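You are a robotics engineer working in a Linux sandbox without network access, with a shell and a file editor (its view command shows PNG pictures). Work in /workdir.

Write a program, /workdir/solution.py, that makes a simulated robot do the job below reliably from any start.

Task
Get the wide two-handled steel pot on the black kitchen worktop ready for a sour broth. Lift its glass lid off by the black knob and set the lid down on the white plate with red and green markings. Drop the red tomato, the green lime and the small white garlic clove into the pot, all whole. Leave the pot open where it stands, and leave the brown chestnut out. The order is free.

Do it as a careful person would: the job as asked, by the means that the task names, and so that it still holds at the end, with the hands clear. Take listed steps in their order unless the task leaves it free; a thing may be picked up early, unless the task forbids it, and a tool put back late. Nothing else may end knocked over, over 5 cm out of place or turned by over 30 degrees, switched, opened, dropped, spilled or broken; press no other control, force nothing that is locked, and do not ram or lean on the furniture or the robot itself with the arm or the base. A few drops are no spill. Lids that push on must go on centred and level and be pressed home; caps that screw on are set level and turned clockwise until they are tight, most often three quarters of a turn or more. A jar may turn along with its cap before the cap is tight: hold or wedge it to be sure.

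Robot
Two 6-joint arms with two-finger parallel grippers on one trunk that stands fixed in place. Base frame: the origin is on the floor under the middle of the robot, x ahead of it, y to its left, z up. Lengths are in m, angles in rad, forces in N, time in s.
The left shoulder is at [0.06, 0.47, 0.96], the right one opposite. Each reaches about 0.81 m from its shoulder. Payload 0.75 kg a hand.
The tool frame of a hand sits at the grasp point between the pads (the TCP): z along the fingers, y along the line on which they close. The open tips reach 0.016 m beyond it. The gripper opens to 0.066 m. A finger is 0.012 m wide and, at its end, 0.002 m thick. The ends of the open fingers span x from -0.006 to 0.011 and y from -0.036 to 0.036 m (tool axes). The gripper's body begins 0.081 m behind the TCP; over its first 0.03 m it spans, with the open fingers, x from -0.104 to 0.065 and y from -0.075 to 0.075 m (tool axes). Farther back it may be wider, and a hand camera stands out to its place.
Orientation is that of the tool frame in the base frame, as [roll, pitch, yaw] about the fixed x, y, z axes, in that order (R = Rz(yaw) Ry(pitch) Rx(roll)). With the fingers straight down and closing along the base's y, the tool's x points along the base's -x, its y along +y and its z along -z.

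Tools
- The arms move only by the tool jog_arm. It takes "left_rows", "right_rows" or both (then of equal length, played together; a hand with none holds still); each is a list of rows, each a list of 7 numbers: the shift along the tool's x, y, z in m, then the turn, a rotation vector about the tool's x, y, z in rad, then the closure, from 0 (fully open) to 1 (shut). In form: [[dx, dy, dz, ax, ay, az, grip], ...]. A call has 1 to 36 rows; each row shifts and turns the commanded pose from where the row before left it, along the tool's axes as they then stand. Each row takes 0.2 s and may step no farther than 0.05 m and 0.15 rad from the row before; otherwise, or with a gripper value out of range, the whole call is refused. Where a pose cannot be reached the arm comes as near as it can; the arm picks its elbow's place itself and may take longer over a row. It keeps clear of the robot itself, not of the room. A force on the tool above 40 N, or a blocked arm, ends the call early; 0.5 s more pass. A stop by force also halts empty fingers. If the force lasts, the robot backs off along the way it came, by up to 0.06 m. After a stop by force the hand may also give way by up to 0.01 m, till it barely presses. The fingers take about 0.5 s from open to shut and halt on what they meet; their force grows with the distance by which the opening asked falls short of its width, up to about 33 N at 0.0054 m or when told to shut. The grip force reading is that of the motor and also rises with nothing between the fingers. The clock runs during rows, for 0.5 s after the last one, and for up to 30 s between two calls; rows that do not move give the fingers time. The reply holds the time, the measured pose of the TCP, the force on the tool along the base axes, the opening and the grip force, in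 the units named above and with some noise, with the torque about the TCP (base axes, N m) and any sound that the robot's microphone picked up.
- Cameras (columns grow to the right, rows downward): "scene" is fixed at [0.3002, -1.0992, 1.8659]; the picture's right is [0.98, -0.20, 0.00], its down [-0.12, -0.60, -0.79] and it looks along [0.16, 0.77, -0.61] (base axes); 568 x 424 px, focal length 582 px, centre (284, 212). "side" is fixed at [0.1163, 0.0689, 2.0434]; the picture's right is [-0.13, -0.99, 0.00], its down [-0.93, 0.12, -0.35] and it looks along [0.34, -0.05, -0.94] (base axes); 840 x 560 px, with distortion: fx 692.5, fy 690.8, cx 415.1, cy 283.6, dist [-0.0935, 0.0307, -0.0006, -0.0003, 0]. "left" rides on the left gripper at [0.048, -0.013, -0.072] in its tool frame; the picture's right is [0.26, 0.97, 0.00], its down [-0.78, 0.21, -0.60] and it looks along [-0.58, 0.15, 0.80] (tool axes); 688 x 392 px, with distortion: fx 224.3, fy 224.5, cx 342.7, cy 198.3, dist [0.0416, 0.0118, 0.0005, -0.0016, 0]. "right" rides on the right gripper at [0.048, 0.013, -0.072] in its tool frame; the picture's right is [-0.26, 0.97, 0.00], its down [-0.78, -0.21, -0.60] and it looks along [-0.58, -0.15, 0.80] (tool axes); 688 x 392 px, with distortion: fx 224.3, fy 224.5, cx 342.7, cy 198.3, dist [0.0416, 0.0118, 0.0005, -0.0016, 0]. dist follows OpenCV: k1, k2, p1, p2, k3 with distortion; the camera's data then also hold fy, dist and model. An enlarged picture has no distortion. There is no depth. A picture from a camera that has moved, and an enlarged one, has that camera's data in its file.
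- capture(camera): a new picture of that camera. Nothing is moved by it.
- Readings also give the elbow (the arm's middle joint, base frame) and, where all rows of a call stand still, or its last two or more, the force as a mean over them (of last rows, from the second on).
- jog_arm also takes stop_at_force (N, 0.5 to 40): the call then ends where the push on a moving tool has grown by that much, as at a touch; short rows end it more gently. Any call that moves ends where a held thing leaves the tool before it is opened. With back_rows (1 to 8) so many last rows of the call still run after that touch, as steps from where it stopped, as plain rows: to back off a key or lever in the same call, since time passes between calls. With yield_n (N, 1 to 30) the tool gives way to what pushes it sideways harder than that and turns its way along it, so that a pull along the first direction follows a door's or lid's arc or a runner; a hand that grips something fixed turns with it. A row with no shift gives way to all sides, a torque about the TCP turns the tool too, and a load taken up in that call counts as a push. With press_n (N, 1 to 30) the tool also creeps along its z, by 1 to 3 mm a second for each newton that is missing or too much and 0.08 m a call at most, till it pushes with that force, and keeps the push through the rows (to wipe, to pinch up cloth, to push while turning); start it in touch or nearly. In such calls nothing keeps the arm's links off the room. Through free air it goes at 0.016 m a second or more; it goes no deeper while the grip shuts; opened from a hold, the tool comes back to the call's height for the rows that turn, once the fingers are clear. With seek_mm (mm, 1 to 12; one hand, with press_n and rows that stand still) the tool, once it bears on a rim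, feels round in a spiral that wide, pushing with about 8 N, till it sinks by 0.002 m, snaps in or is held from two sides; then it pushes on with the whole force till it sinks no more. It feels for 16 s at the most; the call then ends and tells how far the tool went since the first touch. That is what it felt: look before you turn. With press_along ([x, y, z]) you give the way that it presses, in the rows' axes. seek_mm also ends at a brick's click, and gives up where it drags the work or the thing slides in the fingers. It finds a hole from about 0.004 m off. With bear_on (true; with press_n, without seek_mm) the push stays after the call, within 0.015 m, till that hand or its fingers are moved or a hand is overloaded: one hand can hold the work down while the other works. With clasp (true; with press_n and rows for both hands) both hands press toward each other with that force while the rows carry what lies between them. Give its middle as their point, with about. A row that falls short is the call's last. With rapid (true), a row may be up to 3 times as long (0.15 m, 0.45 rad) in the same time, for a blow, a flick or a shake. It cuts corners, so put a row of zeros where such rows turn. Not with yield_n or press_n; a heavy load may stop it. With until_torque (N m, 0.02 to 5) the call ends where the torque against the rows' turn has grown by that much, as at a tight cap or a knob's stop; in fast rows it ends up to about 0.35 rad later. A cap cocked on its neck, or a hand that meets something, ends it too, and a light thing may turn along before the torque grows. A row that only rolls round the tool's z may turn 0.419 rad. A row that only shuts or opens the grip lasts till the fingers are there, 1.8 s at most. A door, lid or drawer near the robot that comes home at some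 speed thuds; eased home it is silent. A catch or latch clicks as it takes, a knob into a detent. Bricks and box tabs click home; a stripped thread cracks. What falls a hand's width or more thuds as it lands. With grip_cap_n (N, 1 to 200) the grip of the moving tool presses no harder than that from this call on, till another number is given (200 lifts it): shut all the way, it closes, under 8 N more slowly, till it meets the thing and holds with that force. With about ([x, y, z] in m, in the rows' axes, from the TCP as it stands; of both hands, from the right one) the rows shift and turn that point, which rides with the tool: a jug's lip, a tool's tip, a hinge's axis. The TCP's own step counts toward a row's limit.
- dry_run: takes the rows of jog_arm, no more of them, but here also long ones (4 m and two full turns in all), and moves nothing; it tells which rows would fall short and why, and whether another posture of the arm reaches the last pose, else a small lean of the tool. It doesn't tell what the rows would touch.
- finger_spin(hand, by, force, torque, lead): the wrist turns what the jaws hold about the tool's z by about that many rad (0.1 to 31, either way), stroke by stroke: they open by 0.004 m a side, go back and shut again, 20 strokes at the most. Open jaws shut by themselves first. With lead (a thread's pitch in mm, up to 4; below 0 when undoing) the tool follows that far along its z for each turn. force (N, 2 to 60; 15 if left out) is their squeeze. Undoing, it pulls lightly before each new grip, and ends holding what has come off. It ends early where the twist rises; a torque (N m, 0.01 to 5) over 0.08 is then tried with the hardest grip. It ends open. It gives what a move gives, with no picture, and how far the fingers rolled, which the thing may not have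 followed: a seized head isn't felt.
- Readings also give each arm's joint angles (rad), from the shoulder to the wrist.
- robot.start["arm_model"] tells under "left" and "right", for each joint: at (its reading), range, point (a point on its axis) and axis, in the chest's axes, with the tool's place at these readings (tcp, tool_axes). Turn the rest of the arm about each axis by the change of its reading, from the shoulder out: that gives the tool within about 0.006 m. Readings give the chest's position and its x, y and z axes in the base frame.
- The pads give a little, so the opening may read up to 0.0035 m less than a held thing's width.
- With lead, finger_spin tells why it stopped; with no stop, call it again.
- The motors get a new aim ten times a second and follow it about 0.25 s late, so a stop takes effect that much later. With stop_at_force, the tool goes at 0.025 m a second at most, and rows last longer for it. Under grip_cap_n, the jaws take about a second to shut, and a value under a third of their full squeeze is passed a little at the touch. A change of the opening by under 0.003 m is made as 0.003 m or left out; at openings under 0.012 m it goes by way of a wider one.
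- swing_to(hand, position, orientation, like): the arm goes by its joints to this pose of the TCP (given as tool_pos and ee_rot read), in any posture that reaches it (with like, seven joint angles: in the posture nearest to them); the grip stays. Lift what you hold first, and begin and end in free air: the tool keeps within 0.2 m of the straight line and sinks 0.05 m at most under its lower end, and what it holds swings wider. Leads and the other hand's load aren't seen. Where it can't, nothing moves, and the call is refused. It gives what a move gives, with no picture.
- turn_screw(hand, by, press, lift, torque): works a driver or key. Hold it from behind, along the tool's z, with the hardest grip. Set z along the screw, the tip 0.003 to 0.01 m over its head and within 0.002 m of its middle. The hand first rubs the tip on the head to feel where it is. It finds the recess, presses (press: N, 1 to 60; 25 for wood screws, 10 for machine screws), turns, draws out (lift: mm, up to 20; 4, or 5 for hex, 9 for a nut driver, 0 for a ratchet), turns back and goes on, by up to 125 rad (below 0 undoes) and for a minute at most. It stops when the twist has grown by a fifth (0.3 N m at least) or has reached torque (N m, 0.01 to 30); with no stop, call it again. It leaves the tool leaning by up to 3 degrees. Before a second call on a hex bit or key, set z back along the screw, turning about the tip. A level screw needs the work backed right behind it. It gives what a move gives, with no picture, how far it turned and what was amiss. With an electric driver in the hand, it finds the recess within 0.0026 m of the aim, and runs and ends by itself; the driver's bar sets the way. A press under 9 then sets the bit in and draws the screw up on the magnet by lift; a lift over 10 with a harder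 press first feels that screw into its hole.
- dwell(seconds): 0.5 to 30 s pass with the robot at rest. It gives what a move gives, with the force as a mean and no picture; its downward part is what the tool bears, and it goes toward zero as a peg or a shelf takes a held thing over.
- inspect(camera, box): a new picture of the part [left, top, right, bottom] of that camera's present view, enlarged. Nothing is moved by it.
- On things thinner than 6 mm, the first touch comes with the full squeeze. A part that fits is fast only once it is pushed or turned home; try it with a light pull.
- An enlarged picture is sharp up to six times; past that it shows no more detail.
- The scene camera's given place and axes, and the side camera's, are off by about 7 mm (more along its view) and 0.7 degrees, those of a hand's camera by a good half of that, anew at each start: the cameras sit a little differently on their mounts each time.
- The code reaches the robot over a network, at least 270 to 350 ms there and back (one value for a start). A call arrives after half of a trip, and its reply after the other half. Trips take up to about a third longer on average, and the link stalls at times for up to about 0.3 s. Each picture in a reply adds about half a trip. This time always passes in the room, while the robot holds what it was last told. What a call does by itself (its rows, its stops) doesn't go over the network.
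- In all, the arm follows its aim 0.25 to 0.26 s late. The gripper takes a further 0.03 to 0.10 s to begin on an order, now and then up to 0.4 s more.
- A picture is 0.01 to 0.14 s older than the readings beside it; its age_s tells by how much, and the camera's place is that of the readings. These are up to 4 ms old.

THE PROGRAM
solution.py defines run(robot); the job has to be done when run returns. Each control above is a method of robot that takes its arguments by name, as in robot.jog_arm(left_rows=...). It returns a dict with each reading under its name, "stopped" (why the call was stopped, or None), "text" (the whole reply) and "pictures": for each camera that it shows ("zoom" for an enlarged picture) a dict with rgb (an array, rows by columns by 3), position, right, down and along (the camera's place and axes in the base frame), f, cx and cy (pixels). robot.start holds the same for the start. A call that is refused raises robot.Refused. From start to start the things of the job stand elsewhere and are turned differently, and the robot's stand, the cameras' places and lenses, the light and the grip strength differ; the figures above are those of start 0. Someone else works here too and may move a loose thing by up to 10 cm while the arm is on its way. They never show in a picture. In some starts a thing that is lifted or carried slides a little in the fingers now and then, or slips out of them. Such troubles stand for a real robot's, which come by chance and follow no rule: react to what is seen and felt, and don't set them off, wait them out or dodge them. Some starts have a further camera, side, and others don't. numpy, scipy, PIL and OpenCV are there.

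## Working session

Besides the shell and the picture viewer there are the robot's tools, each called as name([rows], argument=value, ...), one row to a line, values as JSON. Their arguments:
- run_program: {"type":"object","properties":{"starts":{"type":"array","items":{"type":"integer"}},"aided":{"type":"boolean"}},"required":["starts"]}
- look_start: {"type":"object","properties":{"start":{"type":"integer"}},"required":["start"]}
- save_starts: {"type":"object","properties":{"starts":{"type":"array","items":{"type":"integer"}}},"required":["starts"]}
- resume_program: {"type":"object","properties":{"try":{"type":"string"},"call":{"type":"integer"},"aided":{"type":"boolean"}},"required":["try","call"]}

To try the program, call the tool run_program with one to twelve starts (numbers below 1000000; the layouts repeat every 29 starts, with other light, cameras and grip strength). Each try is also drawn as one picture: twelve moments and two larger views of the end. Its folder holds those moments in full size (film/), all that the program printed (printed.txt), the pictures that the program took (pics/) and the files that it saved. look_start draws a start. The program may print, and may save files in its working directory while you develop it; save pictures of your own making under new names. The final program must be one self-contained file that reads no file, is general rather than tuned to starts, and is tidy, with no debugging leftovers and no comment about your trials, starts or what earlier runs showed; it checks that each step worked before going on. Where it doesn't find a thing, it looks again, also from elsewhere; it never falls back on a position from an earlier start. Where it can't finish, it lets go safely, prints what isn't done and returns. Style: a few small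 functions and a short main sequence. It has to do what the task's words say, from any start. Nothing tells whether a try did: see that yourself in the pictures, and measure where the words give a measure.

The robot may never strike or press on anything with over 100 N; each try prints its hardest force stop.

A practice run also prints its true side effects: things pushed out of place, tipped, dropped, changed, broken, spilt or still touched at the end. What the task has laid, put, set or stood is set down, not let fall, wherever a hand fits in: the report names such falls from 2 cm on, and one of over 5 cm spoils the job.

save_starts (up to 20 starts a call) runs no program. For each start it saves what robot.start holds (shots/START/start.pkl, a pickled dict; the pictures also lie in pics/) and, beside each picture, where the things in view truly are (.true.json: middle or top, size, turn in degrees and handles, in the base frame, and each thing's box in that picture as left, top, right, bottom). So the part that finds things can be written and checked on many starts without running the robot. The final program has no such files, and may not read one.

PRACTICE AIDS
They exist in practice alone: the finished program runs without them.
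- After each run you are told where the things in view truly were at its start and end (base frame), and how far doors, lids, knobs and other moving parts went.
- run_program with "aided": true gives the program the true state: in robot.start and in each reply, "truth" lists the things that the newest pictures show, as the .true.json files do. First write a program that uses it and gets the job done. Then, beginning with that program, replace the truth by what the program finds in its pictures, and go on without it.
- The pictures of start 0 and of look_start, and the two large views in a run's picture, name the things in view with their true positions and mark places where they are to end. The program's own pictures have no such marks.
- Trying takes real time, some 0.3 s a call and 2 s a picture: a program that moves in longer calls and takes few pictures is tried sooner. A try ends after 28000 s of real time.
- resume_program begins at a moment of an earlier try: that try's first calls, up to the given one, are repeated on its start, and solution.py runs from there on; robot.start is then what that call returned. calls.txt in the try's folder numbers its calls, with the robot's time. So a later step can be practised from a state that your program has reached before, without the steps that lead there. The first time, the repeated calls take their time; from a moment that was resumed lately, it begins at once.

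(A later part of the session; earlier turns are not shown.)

View /workdir/runs/021_start0/film.png

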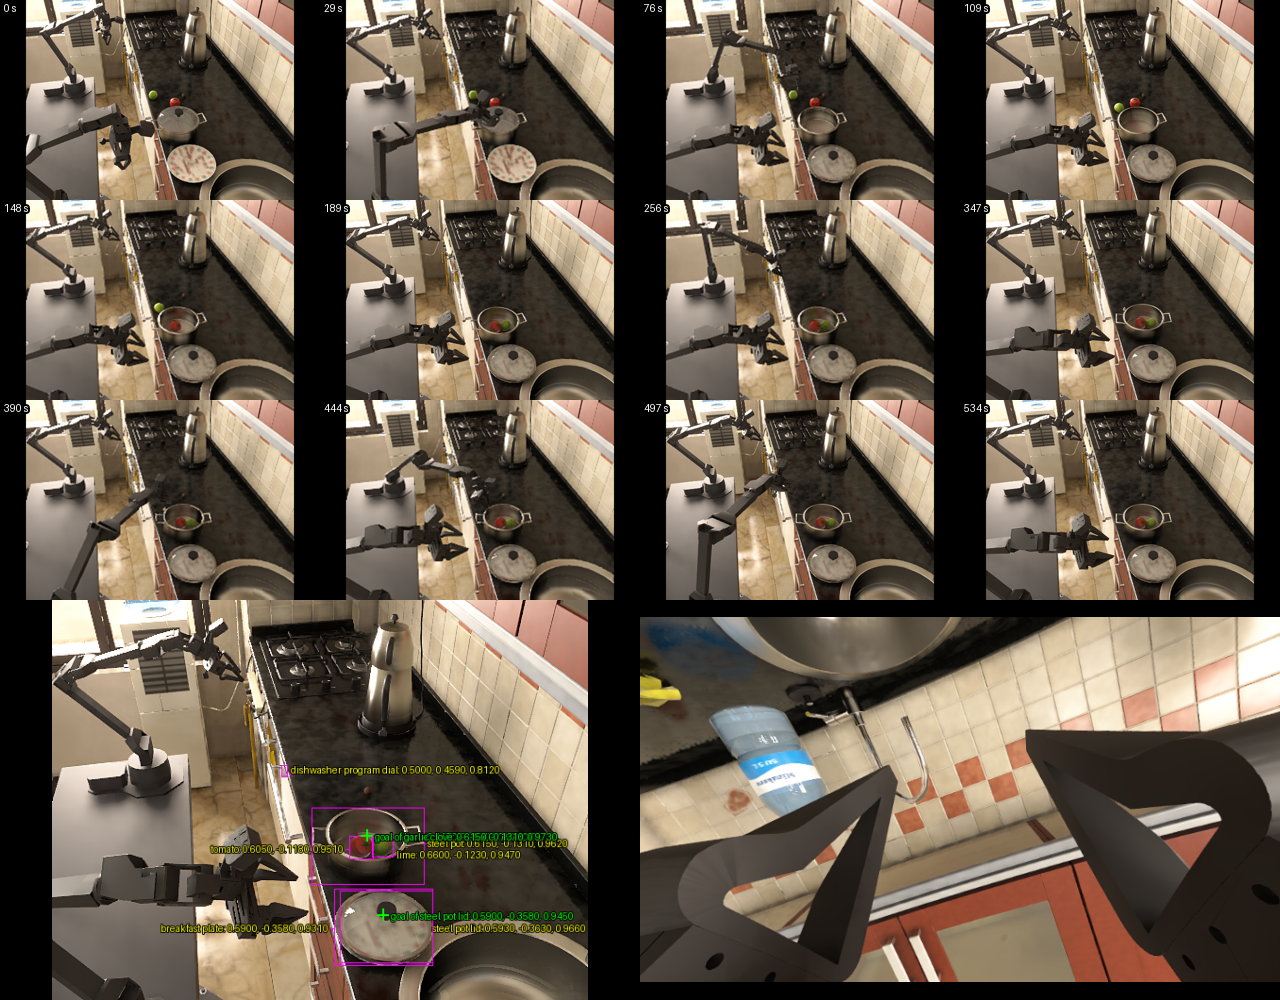

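```bash
cd /workdir/dev; wc -l p*.py; cat p0_head.py p2_view.py p1_motion.py
```

```text
   53 p0_head.py
  147 p1_motion.py
  126 p2_view.py
  144 p3_plan.py
   98 p4_map.py
  157 p5_job.py
  725 total
"""Lay the pot's lid on the plate, then drop the tomato, the lime and the garlic into the pot."""
import itertools
from collections import Counter, namedtuple

import cv2
import numpy as np
from scipy.spatial.transform import Rotation

UP, LEVEL = np.array([0.0, 0.0, 1.0]), np.array([1.0, 1.0, 0.0])
norm = np.linalg.norm

# The worktop and the sizes of the things, in metres.
TOP = 0.92
POT_RADIUS, POT_RIM = 0.095, TOP + 0.085
HANDLE_END, HANDLE_HALF, HANDLE_Z = 0.136, 0.033, TOP + 0.070
LID_RADIUS, KNOB_RADIUS = 0.097, 0.022
KNOB_ON_POT, KNOB_ON_PLATE = TOP + 0.132, TOP + 0.069
PLATE_RADIUS, PLATE_RIM = 0.1025, TOP + 0.022
RADIUS = {"tomato": 0.029, "lime": 0.029, "garlic": 0.009, "chestnut": 0.014}
HEIGHT = {"tomato": TOP + 0.023, "lime": TOP + 0.023, "garlic": TOP + 0.007, "chestnut": TOP + 0.009,
          "pot": POT_RIM, "plate": PLATE_RIM, "lid": KNOB_ON_POT}
FOODS = ("tomato", "lime", "garlic")
CARRY, CLEAR = POT_RIM + 0.055, TOP + 0.20   # heights for a hand with a food and for an empty hand
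HOVER = 0.12                                 # how far before a thing the hand first looks at it

# Where a thing is (the middle of a food or of the knob, the centre of a rim), its turn, and how well it was seen.
Thing = namedtuple("Thing", "place axes score", defaults=(np.eye(3), 0.0))


def turn(axes, angles):
    return Rotation.from_euler(axes, angles).as_matrix()


def unit(vectors):
    return vectors / norm(vectors, axis=-1, keepdims=True)


def bearing(vector):
    return np.arctan2(vector[1], vector[0])


def apart(a, b):
    return norm((a - b) * LEVEL)


def shifted(pose, shift):
    return pose[0] + shift, pose[1]


def lattice(*spans, step):
    """Points that fill a box, given by its (from, to) along each axis."""
    lines = [np.linspace(a, b, int(np.ceil((b - a) / step - 1e-6)) + 1) for a, b in spans]
    return np.stack(np.meshgrid(*lines), -1).reshape(-1, len(spans))


# ---------------------------------------------------------------- seeing

def lathe(*profile, stretch=1.0):
    """Points on a round body, from the (radius, height) pairs of its profile in mm."""
    a = np.linspace(0, 2 * np.pi, 40, endpoint=False)
    return np.vstack([np.c_[stretch * r * np.cos(a), r * np.sin(a), 0 * a + z] for r, z in profile]) / 1000


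def mostly(steps, axis):
    return np.maximum(steps, 0).mean(axis)


def either(steps, axis):
    return abs(steps).mean(axis)


OVAL = [(np.cos(a), np.sin(a)) for a in np.linspace(-1.4, 1.4, 9)]
CAP, CLOVE = lathe((7.5, -9), (21, -3.3), (19.5, 4.2)), lathe((4, -7), (9, -2), (8, 5), (2, 15))
# The convex parts of each thing: the shade in which a part stands out, the width of its edge,
# and whether the contrast counts along most of its outline, all round, or by how it varies.
PARTS = {
    "tomato": [(lathe((12, -23), (22, -17), (29, -1), (25.5, 14), (8, 22)), "red", 0, mostly)],
    "lime": [(lathe(*np.multiply(OVAL, (24.4, 23.6)), stretch=1.19), "green", 0, mostly)],
    "garlic": [(CLOVE, "white", 0, mostly), (CLOVE, "white", 0.008, np.min)],
    "clove": [(CLOVE, "light", 0, mostly)],
    "chestnut": [(lathe(*np.multiply(OVAL, (13, 9))), "brown", 0.007, np.mean)],
    "plate": [(lathe((102, 0)), "light", 0.005, mostly), (lathe((62, -8)), "tint", 0.02, np.std)],
    "lid": [(CAP, "dark", 0.006, np.mean), (lathe((95, -47)), "light", 0.007, mostly)],
    "knob": [(CAP, "dark", 0, either), (lathe((7.5, -23.7), (7.5, -9)), "dark", 0, either)],
    "handles": [(lattice((-0.136, 0.136), (-0.033, 0.033), (-0.015, -0.015), step=0.3), "light", 0.003, mostly)],
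    "pot": [(lathe((96, 0)), "light", 0.003, mostly), (lathe((88, 0)), "dark", 0.003, mostly)],
}
TURNS = {"lime": turn("z", np.radians(range(0, 180, 15))), "handles": turn("z", np.radians(range(0, 180, 5))),
         "clove": turn("ZY", np.radians([(0, 0)] + [(heading, 98) for heading in range(0, 360, 20)]))}



class View:
    """A picture with its camera; shift corrects the camera's given place."""

    def __init__(self, picture, shift=0.0):
        self.origin = np.array(picture["position"]) + shift
        self.axes = np.array([picture["right"], picture["down"], picture["along"]])
        self.focal = np.array([picture["f"], picture.get("fy", picture["f"])])
        self.centre = np.array([picture["cx"], picture["cy"]])
        self.dist = picture.get("dist", np.zeros(5))
        r, g, b = cv2.split(cv2.GaussianBlur(picture["rgb"].astype(np.float32), (0, 0), 0.7))
        least, most = (np.log(pick([r, g, b], axis=0) + 15) for pick in (np.min, np.max))
        shades = {"red": (r - np.maximum(g, b)) / 80, "green": (g - (r + b) / 2) / 40, "tint": (r - g) / 20,
                  "light": least, "dark": -most}
        # Each shade as it is measured inside and outside of an outline.
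        self.shades = {name: (image, image) for name, image in shades.items()}
        self.shades.update(white=(least, most), brown=(np.minimum(r - g, 2 * g + 10 - r) / 20, abs(r - g) / 20))

    def pixels(self, points):
        x, y, z = np.moveaxis((points - self.origin) @ self.axes.T, -1, 0)
        x, y = np.clip([x, y] / np.maximum(z, 1e-3), -3, 3)
        (k1, k2, p1, p2, _), r2 = self.dist, x * x + y * y
        gain = 1 + k1 * r2 + k2 * r2 * r2 + 2 * (p1 * y + p2 * x)
        return np.stack([x * gain + p2 * r2, y * gain + p1 * r2], -1) * self.focal + self.centre

    def outline(self, body, place, count=36):
        """Points spread along the outline of a convex body at that place, and the way out at each."""
        flat = unit(place + body - self.origin) @ np.linalg.svd([place - self.origin])[2][1:].T
        hull = cv2.convexHull((1000 * flat).astype(np.float32), returnPoints=False).ravel()
        hull = np.r_[hull, hull[0]]
        run = np.r_[0, np.cumsum(norm(np.diff(flat[hull], axis=0), axis=1))]
        points = np.array([np.interp(np.arange(count) * run[-1] / count, run, c) for c in body[hull].T]).T
        out = unit(np.cross(np.roll(points, -1, 0) - np.roll(points, 1, 0), place + points - self.origin))
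        return points, out * np.sign(np.sum(out * (points - points.mean(0))))

    def steps(self, shade, points, out, places, edge):
        """For each place and point, how much more of the shade lies inside than outside, from -1 to 1."""
        edge = max(edge, 1.2 * norm(places.mean(0) - self.origin) / self.focal[0])
        inner, outer = (cv2.remap(image, self.pixels(places[:, None] + points + s * out).astype(np.float32),
                                  None, cv2.INTER_LINEAR, borderValue=np.nan)
                        for image, s in zip(self.shades[shade], (-edge, edge)))
        step = np.nan_to_num(inner - outer)
        return step / (abs(step) + 0.5)

    def match(self, name, places, axes, blur, handicaps):
        """The one of the places at which the thing's outline fits the picture best."""
        scores = [pool(self.steps(shade, *self.outline(body @ axes.T, places.mean(0)), places, max(blur, edge)), 1)
                  for body, shade, edge, pool in PARTS[name]]
        score = (np.mean(scores, axis=0) + np.min(scores, axis=0)) / 2 - handicaps
        return Thing(places[score.argmax()], axes, score.max())

    def fit(self, name, guess, span, step, frame=np.eye(3)):
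        """The thing's best fit within span of a guess along the frame's axes, found in ever finer steps."""
        place, span, turns = guess, np.array(span), TURNS.get(name, [np.eye(3)])[::4]
        while step > 0.0003:
            places = place + lattice(*zip(-span, span), step=step) @ frame
            handicaps = 3 * ((places - guess) @ frame[2]) ** 2
            thing = surest(self.match(name, places, axes, 0.8 * step, handicaps) for axes in turns)
            place, span, step, turns = thing.place, np.minimum(span, 2 * step), step / 2, TURNS.get(name, turns)
        return thing

    def fit_close(self, name, guess, span):
        """The same for a thing near the camera. Its distance shows only in its size, so there the guess counts too."""
        frame = np.linalg.svd([guess - self.origin])[2][::-1] * [[1], [1], [3]]
        return self.fit(name, guess, (span, span, min(span / 2, 0.014)), min(span / 9, 0.003), frame)

    def front_edge(self):
        """How far ahead of the robot the dark worktop begins."""
        places, line = lattice((0.4, 0.62), (0, 0), (TOP, TOP), step=0.002), lattice((0, 0), (-0.3, 0.45), (0, 0), step=0.01)
        return places[self.steps("dark", line, np.array([-1, 0, 0]), places, 0.006).mean(1).argmax(), 0]


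def surest(things):
    return max(things, key=lambda thing: thing.score, default=None)


def camera_shift(picture, pose):
    """How far a hand camera truly sits from its given place, in the tool's axes, judged by the open fingers."""
    view, (place, axes), shift = View(picture), pose, np.zeros(3)
    edges = np.array([[(-8.6, 33, -24), (-1.4, 33, 16)], [(-1.4, 33, 16), (8.2, 33, 16)], [(8.2, 35, 16), (14.6, 44.7, -12)]])
    edges = np.vstack([edges, edges * [1, -1, 1]]) / 1000 @ axes.T + place
    points = np.vstack([np.linspace(a, b, 12) for a, b in edges])
    out = unit(np.cross(np.repeat(edges[:, 1] - edges[:, 0], 12, axis=0), points - view.origin))
    for span, step in ((0.014, 0.001), (0.0015, 0.0003)):
        shifts = shift + lattice(*[(-span, span)] * 3, step=step)
        steps = view.steps("dark", points - place, out, place - shifts @ axes.T, 0.0007)
        shift = shifts[either(steps, 1).argmax()]
    return shift


# ---------------------------------------------------------------- the arms

# How far the soft joints come to rest from their command: by the arm's weight, and by friction either way.
SAG = np.array([0.0, 0.019, 0.004, 0.0, 0.0, 0.0])
FRICTION = np.array([0.003, 0.020, 0.010, 0.006, 0.006, 0.005])


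class Trouble(Exception):
    """A step did not go as planned."""


class Arm:
    """One arm: its kinematics, its latest readings and its moves. A pose is (place, axes)."""

    def __init__(self, robot, side):
        self.robot, self.side, self.grip, self.holds = robot, side, 0.0, None
        model = robot.start["arm_model"][side]
        chain = np.array([model["point"][1], model["point"][3], model["point"][5], model["tcp"]])
        self.shoulder = chain[0] + robot.start["chest position"]
        self.upper, self.fore, self.hand = norm(np.diff(chain, axis=0), axis=1)
        self.offset, self.camera_shift, self.sag, self.way = np.zeros(3), np.zeros(3), SAG, np.zeros(6)
        self.read(robot.start)
        self.aim = self.pose

    def read(self, reply):
        self.pose = (reply[self.side + "_tool_pos"] - self.offset, turn("xyz", reply[self.side + "_ee_rot"]))
        self.width, self.stopped = reply[self.side + "_gripper_width"], reply["stopped"]

    def picture(self):
        return self.robot.capture(camera=self.side)["pictures"][self.side]

    def view(self):
        return View(self.picture(), self.pose[1] @ self.camera_shift - self.offset)

    def allow_for(self, error):
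        """From now on allow for the hand finding things that far from where the fixed cameras see them."""
        self.offset, self.shoulder = self.offset + error, self.shoulder - error
        self.pose, self.aim = shifted(self.pose, -error), shifted(self.aim, -error)

    def axes_for(self, place, tilt, swing=0.0, roll=0.0):
        """Tool axes with the fingers tilted from straight down, away from the shoulder."""
        return turn("ZYZ", np.transpose([bearing(place - self.shoulder) + swing, np.pi - tilt, roll]))

    def joints(self, pose):
        """Bearing, upper arm's lean, elbow's bend and the three wrist angles of a pose."""
        place, axes = pose
        x, y, z = wrist = place - self.hand * axes[:, 2] - self.shoulder
        cos = (wrist @ wrist - self.upper ** 2 - self.fore ** 2) / (2 * self.upper * self.fore)
        bend = np.arccos(np.clip(cos, -1, 1))
        lean = np.arctan2(np.hypot(x, y), z) - np.arctan2(self.fore * np.sin(bend), self.upper + self.fore * np.cos(bend))
        m = turn("ZY", [bearing(wrist), lean + bend]).T @ axes
        return np.array([bearing(wrist), lean, bend, bearing(m[:, 2]),
                         np.arccos(np.clip(m[2, 2], -1, 1)), np.arctan2(m[2, 1], -m[2, 0])])

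    def pose_at(self, q):
        fore = turn("ZY", [q[0], q[1] + q[2]])
        axes = fore @ turn("ZYZ", q[3:])
        elbow = self.shoulder + self.upper * turn("ZY", q[:2])[:, 2]
        return elbow + self.fore * fore[:, 2] + self.hand * axes[:, 2], axes

    def slack(self, pose):
        """How much farther the arm could stretch in that pose."""
        return self.upper + self.fore - norm(pose[0] - self.hand * pose[1][:, 2] - self.shoulder)

    def reaches(self, pose, slack=0.006):
        """With that much slack, within the joints' ranges, and with the wrist not straight."""
        _, lean, bend, twist, pitch, spin = self.joints(pose)
        return self.slack(pose) > slack and lean < 1.38 and bend < 2.6 and 0.2 < pitch < 2.1 and abs(twist) < 2.3 and abs(spin) < 2.6

    def at_height(self, pose, z):
        """The pose moved to that height, and drawn toward the shoulder where the arm would be stretched."""
        place, axes = pose[0] * LEVEL + z * UP, pose[1]
        while self.slack((place, axes)) < 0.024:
            place = place + 0.002 * unit((self.shoulder - place) * LEVEL)
        return place, axes

    def path(self, pose, step):
        """Joint angles along the way to the pose, which is straight unless the hand has to turn."""
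        start, goal = self.joints(self.pose), self.joints(pose)
        count = int(max(norm(pose[0] - self.pose[0]) / step, abs(goal - start).max() / 0.09)) + 2
        if not np.allclose(pose[1], self.pose[1], atol=0.08):
            return np.linspace(start, goal, count)
        return [start] + [self.joints((place, pose[1])) for place in np.linspace(self.pose[0], pose[0], count)[1:]]

    def rows(self, path):
        """The rows that take the arm along the path, leading each joint by as much as it lags."""
        rows = []
        for before, q in zip(path, path[1:]):
            self.way = np.where(abs(q - before) > 0.001, np.sign(q - before), self.way)
            (place, axes), self.aim = self.aim, self.pose_at(q - self.sag + FRICTION * self.way)
            spin = Rotation.from_matrix(axes.T @ self.aim[1]).as_rotvec()
            parts = int(max(norm(self.aim[0] - place) / 0.048, norm(spin) / 0.14)) + 1
            for part in range(parts):
                turned = axes @ Rotation.from_rotvec(spin * part / parts).as_matrix()
                rows.append([*((self.aim[0] - place) @ turned / parts).tolist(), *(spin / parts).tolist(), self.grip])
        return rows

    def jog(self, rows, **options):
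        for first in range(0, len(rows), 36):
            try:
                self.read(self.robot.jog_arm(**{self.side + "_rows": rows[first:first + 36]}, **options))
            except self.robot.Refused as refusal:
                self.stopped = f"refused: {refusal}"
            if self.stopped:
                self.aim, self.way = self.pose_at(self.joints(self.pose) - self.sag), np.zeros(6)
                break

    def move(self, pose, step=0.03):
        """Go to the pose. Friction alone can stop a stretched arm, so a stop gets more and slower tries."""
        for _ in range(5):
            self.jog(self.rows(self.path(pose, step)))
            if self.holds and self.width < 0.008:
                raise Trouble(f"the {self.holds} slipped out of the fingers")
            if not self.stopped:
                lag = self.joints(self.pose) - self.joints(self.aim) + FRICTION * self.way
                self.sag = np.clip(lag, SAG - 0.06, SAG + 0.06)
                return
            step = min(step, 0.015)
        raise Trouble(f"the {self.side} arm was stopped: {self.stopped}")

    def settle(self, pose, step=0.015, within=0.002):
        """Go to the pose and make up for what is still missing."""
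        for _ in range(3):
            self.move(pose, step)
            if norm(self.pose[0] - pose[0]) < within:
                break

    def travel(self, pose, z):
        """Go to the pose by way of that height."""
        if self.pose[0][2] < z - 0.01:
            self.move(self.at_height(self.pose, z), 0.02)
        if pose[0][2] < z - 0.01:
            self.move(self.at_height(pose, z))
        self.move(pose, 0.03)

    def stand(self, inward=0.0, reach=0.32, tilt=0.9):
        """Go to a place high over the worktop's front edge, turned inward by that angle."""
        place = self.shoulder + turn("z", -np.sign(self.shoulder[1]) * inward) @ [reach, 0, 0.21]
        if norm(place - self.pose[0]) > 0.04 or not np.allclose(self.axes_for(place, tilt), self.pose[1], atol=0.2):
            self.travel((place, self.axes_for(place, tilt)), CLEAR)
            self.sag = SAG

    def set_grip(self, closure, **options):
        self.grip = closure
        self.jog([[0, 0, 0, 0, 0, 0, closure]] * 4, **options)
```

```bash
cd /workdir/dev; cat p3_plan.py p4_map.py
```

```text
# ---------------------------------------------------------------- room for the hand

def both_sides(x, y, z):
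    points = lattice(x, y, z, step=0.016)
    return np.vstack([points, points * [1, -1, 1]])


FINGERTIPS = both_sides((-0.002, 0.008), (0.033, 0.038), (-0.004, 0.016))
HAND = np.vstack([both_sides((-0.012, 0.016), (0.033, 0.048), (-0.030, -0.022)),       # fingers
                  both_sides((-0.024, 0.024), (0.033, 0.058), (-0.066, -0.045)),
                  both_sides((-0.022, 0.022), (0.008, 0.075), (-0.100, -0.068)),       # rail
                  both_sides((0.043, 0.061), (0.008, 0.024), (-0.088, -0.070)),        # camera
                  both_sides((-0.115, -0.070), (0.008, 0.022), (-0.125, -0.094)),      # bracket
                  both_sides((-0.036, 0.036), (0.012, 0.036), (-0.200, -0.110))[::3]])  # wrist
PADS = np.array([0.003, 0.0, 0.0])

# Which arm takes which thing in which pose, and where it sets it down; with no goal it drops it into the pot.
Plan = namedtuple("Plan", "cost arm name grasp goal", defaults=(None,) * 4)
NO_PLAN = Plan(np.inf)


def outside(*overhangs):
    """Distance to a block, from how far a point lies beyond each of its pairs of faces."""
    overhangs = np.array(overhangs)
    return norm(np.maximum(overhangs, 0), axis=0) + np.minimum(overhangs.max(axis=0), 0)


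def gaps(points, things):
    """How far each point is from the nearest of the things."""
    z, found = points[:, 2], [np.full(len(points), 0.2)]
    for name, thing in things.items():
        x, y, height = ((points - thing.place) @ thing.axes).T
        radius = np.hypot(x, y)
        if name == "pot":
            found.append(outside(abs(radius - POT_RADIUS + 0.002) - 0.002, z - POT_RIM))
            found.append(outside(POT_RADIUS - abs(x), abs(x) - HANDLE_END, abs(y) - HANDLE_HALF, abs(z - HANDLE_Z) - 0.006))
        elif name == "lid":
            found.append(outside(radius - LID_RADIUS, height + 0.024 + 0.02 * (radius / LID_RADIUS) ** 2))
            found.append(outside(radius - KNOB_RADIUS, height - 0.006))
        elif name == "plate":
            found.append(outside(radius - PLATE_RADIUS, z - PLATE_RIM))
        else:
            found.append(np.hypot(radius, height) - RADIUS[name])
    return np.min(found, axis=0)


def room(poses, things):
    """The least gap between the hand and the things over those poses; it may come a little nearer to the worktop."""
    body, tips = (np.vstack([place + points @ axes.T for place, axes in poses]) for points in (HAND, FINGERTIPS))
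    return min(gaps(np.vstack([body, tips]), things).min(), body[:, 2].min() - TOP + 0.005)


def without(things, name):
    return {other: thing for other, thing in things.items() if other != name}


def backed(pose, distance, name=None):
    """The pose drawn back along the fingers; from the lid on the level, where its knob shows against the wall."""
    return pose[0] - distance * unit(pose[1][:, 2] * (LEVEL if name == "lid" else 1)), pose[1]


def lift_height(pose):
    return max(CARRY, pose[0][2] + 0.04)


def room_at(arm, name, pose, things):
    """The room that the hand has on its way down to that grasp of a thing, and up from it."""
    hover = backed(pose, HOVER, name)
    corners = arm.at_height(hover, CLEAR), hover, pose, arm.at_height(pose, lift_height(pose))
    way = [(place, pose[1]) for a, b in zip(corners, corners[1:]) for place in np.linspace(a[0], b[0], 5)[1:]]
    return room(way, without(things, name))


def risk(arm, pose, gap=np.inf):
    """What it costs that the arm is stretched in the pose, or that the hand has little room."""
    slack = arm.slack(pose)
    tight = np.maximum(0, [0.03 - slack, 0.014 - slack, 0.022 - gap, 0.008 - gap]) @ [40, 300, 150, 600]
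    return tight if gap > 0 and slack > -0.02 else np.inf


def grasps(arm, name, thing):
    """Ways to hold a thing where it is, as (cost, pose), from the plainest on; a big one may be taken short of its middle."""
    tilts = range(58, 70, 2) if name == "lid" else (25, 32, 39, 45, 50, 55, 60, 63)
    rolls, shorts = (range(-45, 46, 15), (0, 0.005, 0.01)) if name in ("tomato", "lime") else ([0], [0])
    ways = itertools.product(np.radians(tilts), np.radians(range(-60, 61, 6)), np.radians(rolls), shorts)
    tilt, swing, roll, short = np.transpose([way for way in ways if abs(np.sin(way[0]) * np.sin(way[2])) < 0.3])
    axes = arm.axes_for(thing.place, tilt, swing, roll)
    cost = 1.5 * abs(tilt - 0.58) + 0.5 * abs(swing) + 0.4 * abs(roll) + 2 * abs(axes[:, 2, 1]) + 13000 * short ** 2
    if name == "lime":
        cost, short = cost + 0.9 * (axes[:, :, 1] @ thing.axes[:, 0]) ** 2, short - 0.003
    too_low = (TOP + 0.002 - thing.place[2] - (axes[:, 2] @ (FINGERTIPS - PADS).T).min(1)) / np.cos(tilt)
    places = thing.place - axes @ PADS - np.maximum(too_low, short)[:, None] * axes[:, :, 2]
    return [(cost[i], (places[i], axes[i])) for i in cost.argsort()]


def carried(arm, name, grasp, place, goal):
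    """The pose that brings what was grasped at that place upright to the goal; a food with the arm straight behind it."""
    swung = turn("z", 0 if name == "lid" else bearing(goal - arm.shoulder) - bearing(grasp[1][:, 2]))
    return goal + swung @ (grasp[0] - place), swung @ grasp[1]


def plan_grasp(arm, name, things, goal, limit):
    """The best way under that cost for this arm to take a thing, and to set it down at the goal if there is one."""
    best, others = NO_PLAN, without(things, name)
    for cost, grasp in grasps(arm, name, things[name]):
        if cost + risk(arm, grasp) >= limit:
            continue
        ends = [grasp] if goal is None else [grasp, carried(arm, name, grasp, things[name].place, goal)]
        if (cost + sum(risk(arm, end, room([end], others)) for end in ends) < limit
                and all(arm.reaches(end, -0.02) for end in ends) and arm.reaches(backed(grasp, HOVER, name))):
            cost += sum(risk(arm, end, room_at(arm, name, end, things)) for end in ends)
            if cost < limit:
                best, limit = Plan(cost, arm, name, grasp, goal), cost
    return best


def plan_drop(arm, name, things, taken=(), slack=0.012):
    """The pose that holds a food low over the pot, beside the places taken in it; None if it is out of reach."""
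    pot, best = things["pot"].place, (np.inf, None)
    widest = min(0.05, POT_RADIUS - RADIUS[name] - 0.024)
    shifts = lattice((-0.02, widest), (-0.03, 0.03), (0, 0.05), step=0.011) @ turn("z", bearing(arm.shoulder - pot)).T
    for place, tilt in itertools.product(pot + shifts, np.radians([15, 25, 35, 45, 55, 62, 68, 74])):
        crowding = sum(max(0, 0.04 - apart(place, other)) for other in taken)
        cost = 25 * place[2] + 8 * apart(place, pot) + 30 * crowding + 0.1 * tilt
        if cost < best[0] and apart(place, pot) < widest + 0.001:
            pose = place, arm.axes_for(place, tilt)
            if cost + risk(arm, pose) < best[0] and arm.reaches(pose, slack):
                way = [(place, pose[1]) for place in np.linspace(place, arm.at_height(pose, CARRY)[0], 3)]
                if room(way, without(things, name)) > 0.018:
                    best = cost + risk(arm, pose), pose
    return best[1]


def plan_relay(arm, other, name, things, front, limit):
    """The best way to set a food down, clear of the worktop's front edge, where the other arm can take it on."""
    best = NO_PLAN
    for x, y in itertools.product((0.06, 0.04), (0.02, 0, 0.04, -0.02, 0.06, -0.04, 0.08, -0.06, 0.1)):
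        spot, cost = np.array([front + x, y, HEIGHT[name]]), 1.6 - 15 * x
        cost += plan_grasp(other, name, things | {name: Thing(spot)}, None, limit - cost).cost
        if cost < limit and (plan := plan_grasp(arm, name, things, spot, limit - cost)).arm:
            best, limit = plan._replace(cost=cost + plan.cost), cost + plan.cost
    return best


# ---------------------------------------------------------------- keeping track of the things

# The least score that counts as seeing a thing, and the step of the first search for it.
SURE = {"lid": 0.33, "plate": 0.37, "pot": 0.25, "tomato": 0.33, "lime": 0.35, "garlic": 0.5, "chestnut": 0.6}
STEP = {"lid": 0.005, "plate": 0.008, "pot": 0.004, "tomato": 0.008, "lime": 0.008, "garlic": 0.004, "chestnut": 0.006}
NEVER_NEAR = {"plate": {"pot": 0.17}, "garlic": {"plate": 0.11}, "chestnut": {"pot": 0.13, "plate": 0.11, "garlic": 0.02}}


class Worktop:
    """The things as they were last seen, and the cameras that watch them."""

    def __init__(self, robot, arms):
        self.robot, self.arms = robot, arms
        self.shifts = {camera: np.zeros(3) for camera in ("side", "scene") if camera in robot.start["pictures"]}
        self.things, self.in_pot, self.doubts, self.front, self.lid_laid = {}, {}, [], None, False

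    def views(self):
        return [View(self.robot.capture(camera=camera)["pictures"][camera], shift) for camera, shift in self.shifts.items()]

    def distance(self, name, place):
        return apart(place, self.things[name].place) if name in self.things else np.inf

    def trust(self, name, thing):
        """By how much a sighting is better than needed; less where the hand has looked in vain."""
        x, y, _ = place = thing.place
        too_near = any(self.distance(other, place) < least for other, least in NEVER_NEAR.get(name, {}).items())
        if too_near or not -0.02 < x - self.front < 0.3 or abs(y) > 0.6:
            return -1
        doubts = sum(other == name and apart(place, spot) < 0.04 for other, spot in self.doubts)
        doubts += name in self.in_pot and self.distance("pot", place) > POT_RADIUS
        return thing.score - SURE[name] - 0.07 * doubts

    def sight(self, name, views, z, near):
        """The thing at that height, near where it was last seen or else anywhere on the worktop."""
        tiles = [(self.front + 0.14, y) for y in np.arange(-0.525, 0.6, 0.15)]
        if near:
            tiles = self.things[name].place[:2] + np.array([(0, 0), (0, -0.1), (0, 0.1)])
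        found = [view.fit(name, np.array([x, y, z]), (0.155, 0.075, 0), STEP[name]) for view in views for x, y in tiles]
        best = max(found, key=lambda thing: self.trust(name, thing))
        return best if self.trust(name, best) > 0 else None

    def update(self, name, views, near=False):
        """Look for a thing in the views, unless the lid covers it. The shut pot goes by its lid."""
        if self.covered(name) or name == "pot" and name not in self.things:
            return
        thing = self.sight(name, views, HEIGHT[name], near or name == "pot")
        off_pot = self.distance("pot", thing.place) if thing else np.nan
        if name == "lid" and 0.12 < off_pot < np.inf:
            thing = self.sight(name, views, KNOB_ON_PLATE, near)
        elif name in ("lid", "pot") and off_pot > 0.01:
            rim = thing.place * LEVEL + POT_RIM * UP
            self.things["pot"] = surest(view.fit("handles", rim, (0, 0, 0), 0.001) for view in views)
        if name in FOODS and off_pot < POT_RADIUS:
            self.in_pot[name] = thing.place
            self.things.pop(name, None)
        elif thing and name != "pot":
            self.things[name] = thing

    def survey(self, names, near=False):
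        """Look for those things with the fixed cameras."""
        views = self.views()
        for name in names:
            self.update(name, views, near)

    def missing(self, name):
        return name not in self.things and name not in self.in_pot

    def search(self, name):
        """Look for a missing thing with each hand's camera from several places."""
        for arm in self.arms if name in FOODS else self.arms[::-1]:
            for inward, reach in ((0.1, 0.34), (0.6, 0.42), (0.9, 0.48)):
                if self.missing(name):
                    arm.stand(inward, reach, 0.45)
                    self.update(name, [arm.view()])
            arm.stand()

    def get_bearings(self):
        """Find the worktop's edge, and make the scene camera agree with the nearer side camera on where the lid is."""
        views = self.views()
        self.front = views[0].front_edge()
        lids = [self.sight("lid", [view], KNOB_ON_POT, False) for view in views]
        if all(lids) and apart(lids[0].place, lids[-1].place) < 0.06:
            self.shifts["scene"] = lids[0].place - lids[-1].place

    def other(self, arm):
        return self.arms[arm is self.arms[0]]

    def covered(self, name, within=0.03):
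        """Whether the lid lies on the pot or on the plate."""
        return name in ("pot", "plate") and "lid" in self.things and self.distance(name, self.things["lid"].place) < within

    def lid_done(self):
        return self.lid_laid and self.covered("plate")

    def on_plate(self):
        return self.things["plate"].place * LEVEL + KNOB_ON_PLATE * UP
```

```bash
cd /workdir/dev; cat p5_job.py; cat rec.py dropside.py fault.py faults2.py build.sh
```

```text
# ---------------------------------------------------------------- the job

# For each thing to take: its shape seen from close by, the least score for that, the force that holds it,
# and its width. The foods are held lightly, since a hard squeeze shoots a round thing away when it slips.
TAKE = {"lid": ("knob", 0.3, 30, (0.034, 0.047)), "tomato": ("tomato", 0.25, 4, (0.040, 0.063)),
        "lime": ("lime", 0.27, 4, (0.038, 0.063)), "garlic": ("clove", 0.34, 3, (0.010, 0.025))}
TRIES = 8


def look(top, arm, name, place, span):
    """Find the thing with the hand's own camera, within span of its place, and set the arm's aim by it."""
    shape, least = TAKE[name][:2]
    thing = arm.view().fit_close(shape, place, span)
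    if thing.score < least:
        top.doubts.append((name, place))
        arm.allow_for(-arm.offset)
        raise Trouble(f"the {name} is not where it was seen")
    arm.allow_for(thing.place - place)


def pick(top, arm, name, grasp):
    """Close in on a thing by sight, grip it and lift it."""
    place = top.things[name].place
    arm.travel(backed(grasp, HOVER, name), CLEAR)
    top.survey(list(top.things), near=True)
    if top.distance(name, place) > 0.025 or room_at(arm, name, grasp, top.things) < -0.005:
        raise Trouble(f"the {name} or a thing beside it has been moved")
    del top.things[name]
    for span, distance in ((0.05, 0.06), (0.018, 0.033), (0.012, 0.0)):
        look(top, arm, name, place, span)
        if not arm.reaches(grasp, 0.002):
            raise Trouble(f"the {name} lies farther off than it seemed")
        arm.settle(backed(grasp, distance, name), 0.01, 0.003 + 0.1 * distance)
    if norm(arm.pose[0] - grasp[0]) > 0.012:
        raise Trouble(f"the hand is held up short of the {name}")
    force, (least, most) = TAKE[name][2:]
    for cap in (max(force, 10), force):
        arm.set_grip(1.0, grip_cap_n=cap)
    if not least < arm.width < most:
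        raise Trouble(f"the fingers missed the {name}")
    arm.holds = name
    arm.settle(arm.at_height(grasp, lift_height(grasp)), 0.012, 0.008)


def carry(top, arm, target, find_pose, z):
    """Carry the load at that height to above the pose for a target, which may be moved meanwhile; return the pose."""
    for _ in range(3):
        place, pose = top.things[target].place, find_pose()
        if pose:
            arm.move(arm.at_height(pose, z), 0.018)
            top.survey([target], near=True)
            if top.distance(target, place) < 0.015:
                return pose
    raise Trouble(f"there is no way to the {target} for the {arm.holds}")


def let_go(arm):
    arm.holds = None
    arm.set_grip(0.0)


def set_down(arm, pose):
    """Lower what the hand holds until it rests, let go, and lift the hand off."""
    arm.settle(shifted(pose, 0.02 * UP), within=0.005)
    for depth in (0.006, 0.012, 0.02):
        arm.move(shifted(pose, -depth * UP), 0.004)
        if arm.pose[0][2] > pose[0][2] - depth + 0.003:
            break
    let_go(arm)
    arm.move(arm.at_height(pose, lift_height(pose)), 0.015)


def move_thing(top, arm, name, grasp, goal):
    """Lay the lid on the plate, drop a food into the pot, or set it down at a goal for the other arm."""
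    place, z = top.things[name].place, lift_height(grasp)
    pick(top, arm, name, grasp)
    if name == "lid":
        set_down(arm, carry(top, arm, "plate", lambda: carried(arm, name, grasp, place, top.on_plate()), z))
        top.things[name], top.lid_laid = Thing(top.on_plate()), True
    elif goal is None:
        pose = carry(top, arm, "pot", lambda: plan_drop(arm, name, top.things, top.in_pot.values(), 0.009), z)
        arm.settle(pose, within=0.008)
        let_go(arm)
        top.in_pot[name] = pose[0]
        arm.move(arm.at_height(pose, z), 0.015)
    else:
        pose = carried(arm, name, grasp, place, goal)
        arm.move(arm.at_height(pose, z), 0.018)
        set_down(arm, pose)
        top.things[name] = Thing(goal)


def empty_hand(top, arm, grasp):
    """After trouble: put what is still held back where it was taken, or open the fingers."""
    if arm.holds and arm.width > 0.008:
        arm.travel(shifted(grasp, 0.02 * UP), lift_height(grasp))
        set_down(arm, grasp)
    elif arm.grip:
        if arm.holds in FOODS and top.distance("pot", arm.pose[0]) < POT_RADIUS - 0.02:
            top.in_pot[arm.holds] = arm.pose[0]
        let_go(arm)


def attempt(step, *args):
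    try:
        step(*args)
    except Trouble as trouble:
        print("Trouble:", trouble)


def take_stock(top, tries):
    """Look at the whole worktop, and search for what does not show."""
    top.survey(["lid", "plate", "pot", *FOODS, "chestnut"])
    for name in ("lid", "plate", *FOODS):
        if top.missing(name) and tries[name] < TRIES:
            attempt(top.search, name)
            tries[name] += 3 * top.missing(name)


def choose(top, tries):
    """The best next step. Things near the pot come first, and an arm that has failed at a thing gives way."""
    things, best = top.things, NO_PLAN
    names = ["lid"] if "plate" in things and not top.lid_done() else []
    names += FOODS if "pot" in things and not top.covered("pot", 0.17) else []
    for name, arm in itertools.product([name for name in names if name in things and tries[name] < TRIES], top.arms):
        extra = 8 * top.distance("pot", things[name].place) + tries[name, arm]
        plan = plan_grasp(arm, name, things, top.on_plate() if name == "lid" else None, best.cost - extra)
        if plan.arm and name in FOODS and not plan_drop(arm, name, things):
            plan = plan_relay(arm, top.other(arm), name, things, top.front, best.cost - extra)
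        if plan.arm:
            best = plan._replace(cost=plan.cost + extra)
    return best


def run(robot):
    arms, tries = (Arm(robot, "left"), Arm(robot, "right")), Counter()
    for arm in arms:
        attempt(arm.stand)
        arm.camera_shift = camera_shift(arm.picture(), arm.pose)
    top = Worktop(robot, arms)
    top.get_bearings()
    while True:
        take_stock(top, tries)
        _, arm, name, grasp, goal = choose(top, tries)
        if not arm:
            break
        tries.update([name, (name, arm)])
        attempt(move_thing, top, arm, name, grasp, goal)
        attempt(empty_hand, top, arm, grasp)
        attempt(arm.stand)
    if not top.lid_done():
        print("Not done: the lid has not been set down on the plate.")
    for name in FOODS:
        if name in top.things or name not in top.in_pot:
            print(f"Not done: the {name} is not in the pot.")


import pickle, traceback, sys
NAMES = dict(tomato='tomato', lime='lime', garlic='garlic clove', pot='steel pot', plate='breakfast plate', lid='steel pot lid', chestnut='chestnut')
class Rec:
    def __init__(s, robot, drop_side=False):
        s._r, s.start, s.Refused, s.n, s.log, s.tag, s.truth = robot, robot.start, robot.Refused, 0, [], None, {}
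        if drop_side:
            s.start = dict(robot.start); s.start['pictures'] = {k: v for k, v in robot.start['pictures'].items() if k != 'side'}
        s.notes = open('notes.txt', 'w')
        s._keep('start', {}, robot.start)
    def note(s, *a):
        print('[%d]' % s.n, *a, file=s.notes, flush=True)
    def _keep(s, name, k, r):
        for t in r.get('truth', []) or []: s.truth[t['name']] = t
        e = {a: b for a, b in r.items() if a not in ('pictures',)}
        e['pictures'] = {c: {a: b for a, b in p.items() if a != 'rgb'} for c, p in r.get('pictures', {}).items()}
        f, stack = sys._getframe(2), []
        while f: stack.append(f.f_code.co_name); f = f.f_back
        e.update(n=s.n, call=name, args={a: b for a, b in k.items() if 'rows' not in a}, tag=s.tag, stack=stack[:7])
        s.log.append(e)
        if r.get('stopped'): print('[call %d stopped: %s]' % (s.n, r['stopped'][:90])); s.note('STOP', r['stopped'])
        extra = [l for l in r['text'].split('\n') if not l.startswith(('left_', 'right_', 'time_s', 'chest', 'taken')) and 'joints allow' not in l and 'of its own' not in l and 'stops so far' not in l]
        if extra: s.note('says:', ' | '.join(extra))
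    def __getattr__(s, name):
        def call(**k):
            r = getattr(s._r, name)(**k); s.n += 1; s._keep(name, k, r); return r
        return call

def mm(v): return (1000 * np.asarray(v)).round(1).tolist()
def true_place(R, name):
    t = R.truth.get(NAMES[name])
    if t is None: return None
    return np.array(t['centre']) * LEVEL + (t['centre'][2] + {'lid': 0.024, 'tomato': -0.001, 'garlic': -0.004, 'pot': 0.043, 'plate': 0.011}.get(name, 0)) * UP

def instrument(R):
    g = globals()
    move, update, fit, grip = Arm.move, Worktop.update, View.fit_close, Arm.set_grip
    def move2(self, pose, *a, **k):
        try: move(self, pose, *a, **k)
        finally: R.note('  move', self.side[0], sys._getframe(1).f_code.co_name, pose[0].round(3).tolist(), 'err', mm(self.pose[0] - pose[0]), 'bend %.2f' % self.joints(self.pose)[2], 'sag', (1000*self.sag).round().astype(int).tolist(), 'w %.4f' % self.width)
    def update2(self, name, views, *a):
        R.last = None; r = update(self, name, views, *a); t = R.last; p = true_place(R, name)
        R.note('  see', name, 'NONE' if t is None else (t.place.round(3).tolist(), round(float(t.score), 2), '' if p is None else mm(t.place - p)), 'in pot' if name in self.in_pot else '')
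        return r
    def fit2(self, name, *a, **k):
        t = fit(self, name, *a, **k)
        if sys._getframe(1).f_code.co_name in ('look', 'look_lid'):
            p = true_place(R, {'clove': 'garlic', 'knob': 'lid', 'dome': 'lid'}.get(name, name))
            R.note('LOOK', name, t.place.round(3).tolist(), 'score %.2f' % t.score, 'range %.3f' % norm(t.place - self.origin), 'from guess', mm(t.place - a[0]), '' if p is None else ('from truth', mm(t.place - p)))
        return t
    def grip2(self, c, **k):
        grip(self, c, **k); R.note('GRIP', self.side, c, 'w %.4f' % self.width, self.pose[0].round(3).tolist())
    Arm.move, Worktop.update, View.fit_close, Arm.set_grip = move2, update2, fit2, grip2
    shift = g['camera_shift']
    def shift2(*a):
        s = shift(*a); R.note('camera shift', mm(s)); return s
    g['camera_shift'] = shift2
    next0 = g['choose']
    def next2(top, tries):
        import time; t0 = time.process_time(); p = next0(top, tries)
        if p.arm:
            words = ('STEP', p.arm.side, p.name, 'goal', None if p.goal is None else p.goal.round(3).tolist(), 'tilt %.0f' % np.degrees(np.arccos(-p.grasp[1][2, 2])), 'bend %.2f' % p.arm.joints(p.grasp)[2], 'room %.3f' % room_at(p.arm, p.name, p.grasp, top.things), 'front %.3f' % top.front, 'cpu %.1f' % (time.process_time() - t0))
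            R.note(*words); R.steps.append(p.name[:2] + p.arm.side[0].upper())
        return p
    g['choose'] = next2; R.steps = []
    sight0 = Worktop.sight
    def sight2(self, *a):
        R.last = sight0(self, *a); return R.last
    Worktop.sight = sight2
    look0 = g['look']
    def look2(top, arm, name, place, *a, **k):
        R.tag = (arm.side, name, place.copy(), arm.camera_shift.copy(), arm.pose, arm.offset.copy())
        try: return look0(top, arm, name, place, *a, **k)
        finally: R.tag = None; R.note('   offset', mm(arm.offset))
    g['look'] = look2

real_run = run
def run(robot):
    R = Rec(robot, drop_side=DROP_SIDE(robot)); instrument(R); hook(R)
    try: real_run(R)
    except Exception: print(traceback.format_exc())
    print(' '.join(R.steps), 'calls', R.n, 'pictures', sum(len(e['pictures']) for e in R.log), 'time', [e['time_s'] for e in R.log if 'time_s' in e][-1], 'side' if 'side' in R.start['pictures'] else 'no side')
    pickle.dump(R.log, open('log.pkl', 'wb'))
def DROP_SIDE(robot): return False
def hook(R): pass
def DROP_SIDE(robot): return True

def hook(R):
    import json, glob
    pot = np.array(R.truth['steel pot']['centre'][:2]); best = (9, 0)
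    for s in range(29):
        for f in glob.glob('/workdir/shots/%d/pics/*side.true.json' % s):
            for t in json.load(open(f))['things']:
                if t['name'] == 'breakfast plate': best = min(best, (norm(np.array(t['centre']) - R.truth['breakfast plate']['centre']) + sum(norm(np.array(u['centre'][:2]) - pot) for u in json.load(open(f))['things'] if u['name'] == 'steel pot'), s))
    faults = list(FAULTS.get(best[1], [])); print('layout', best[1], faults)
    move = Arm.move
    def move2(self, pose, *a, **k):
        hit = [f for f in faults if f[0] == self.holds]
        if hit and sys._getframe(1).f_code.co_name == 'carry':
            faults.remove(hit[0]); _, how, part = hit[0]
            if part: move(self, (self.pose[0] + part * (pose[0] - self.pose[0]), pose[1]), *a, **k)
            if how == 'abort': raise Trouble('made-up abort')
            self.set_grip(0.0); self.set_grip(1.0)
        return move(self, pose, *a, **k)
    Arm.move = move2
FAULTS = {9: [('lid', 'lose', 0.9)], 23: [('garlic', 'lose', 0.1)], 20: [('tomato', 'lose', 0.0)]}
#!/bin/bash
cd /workdir/dev; cat p0_head.py p2_view.py p1_motion.py p3_plan.py p4_map.py p5_job.py "$@" > ../solution.py; python -c "import ast;ast.parse(open('../solution.py').read())"; wc -l ../solution.py
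```

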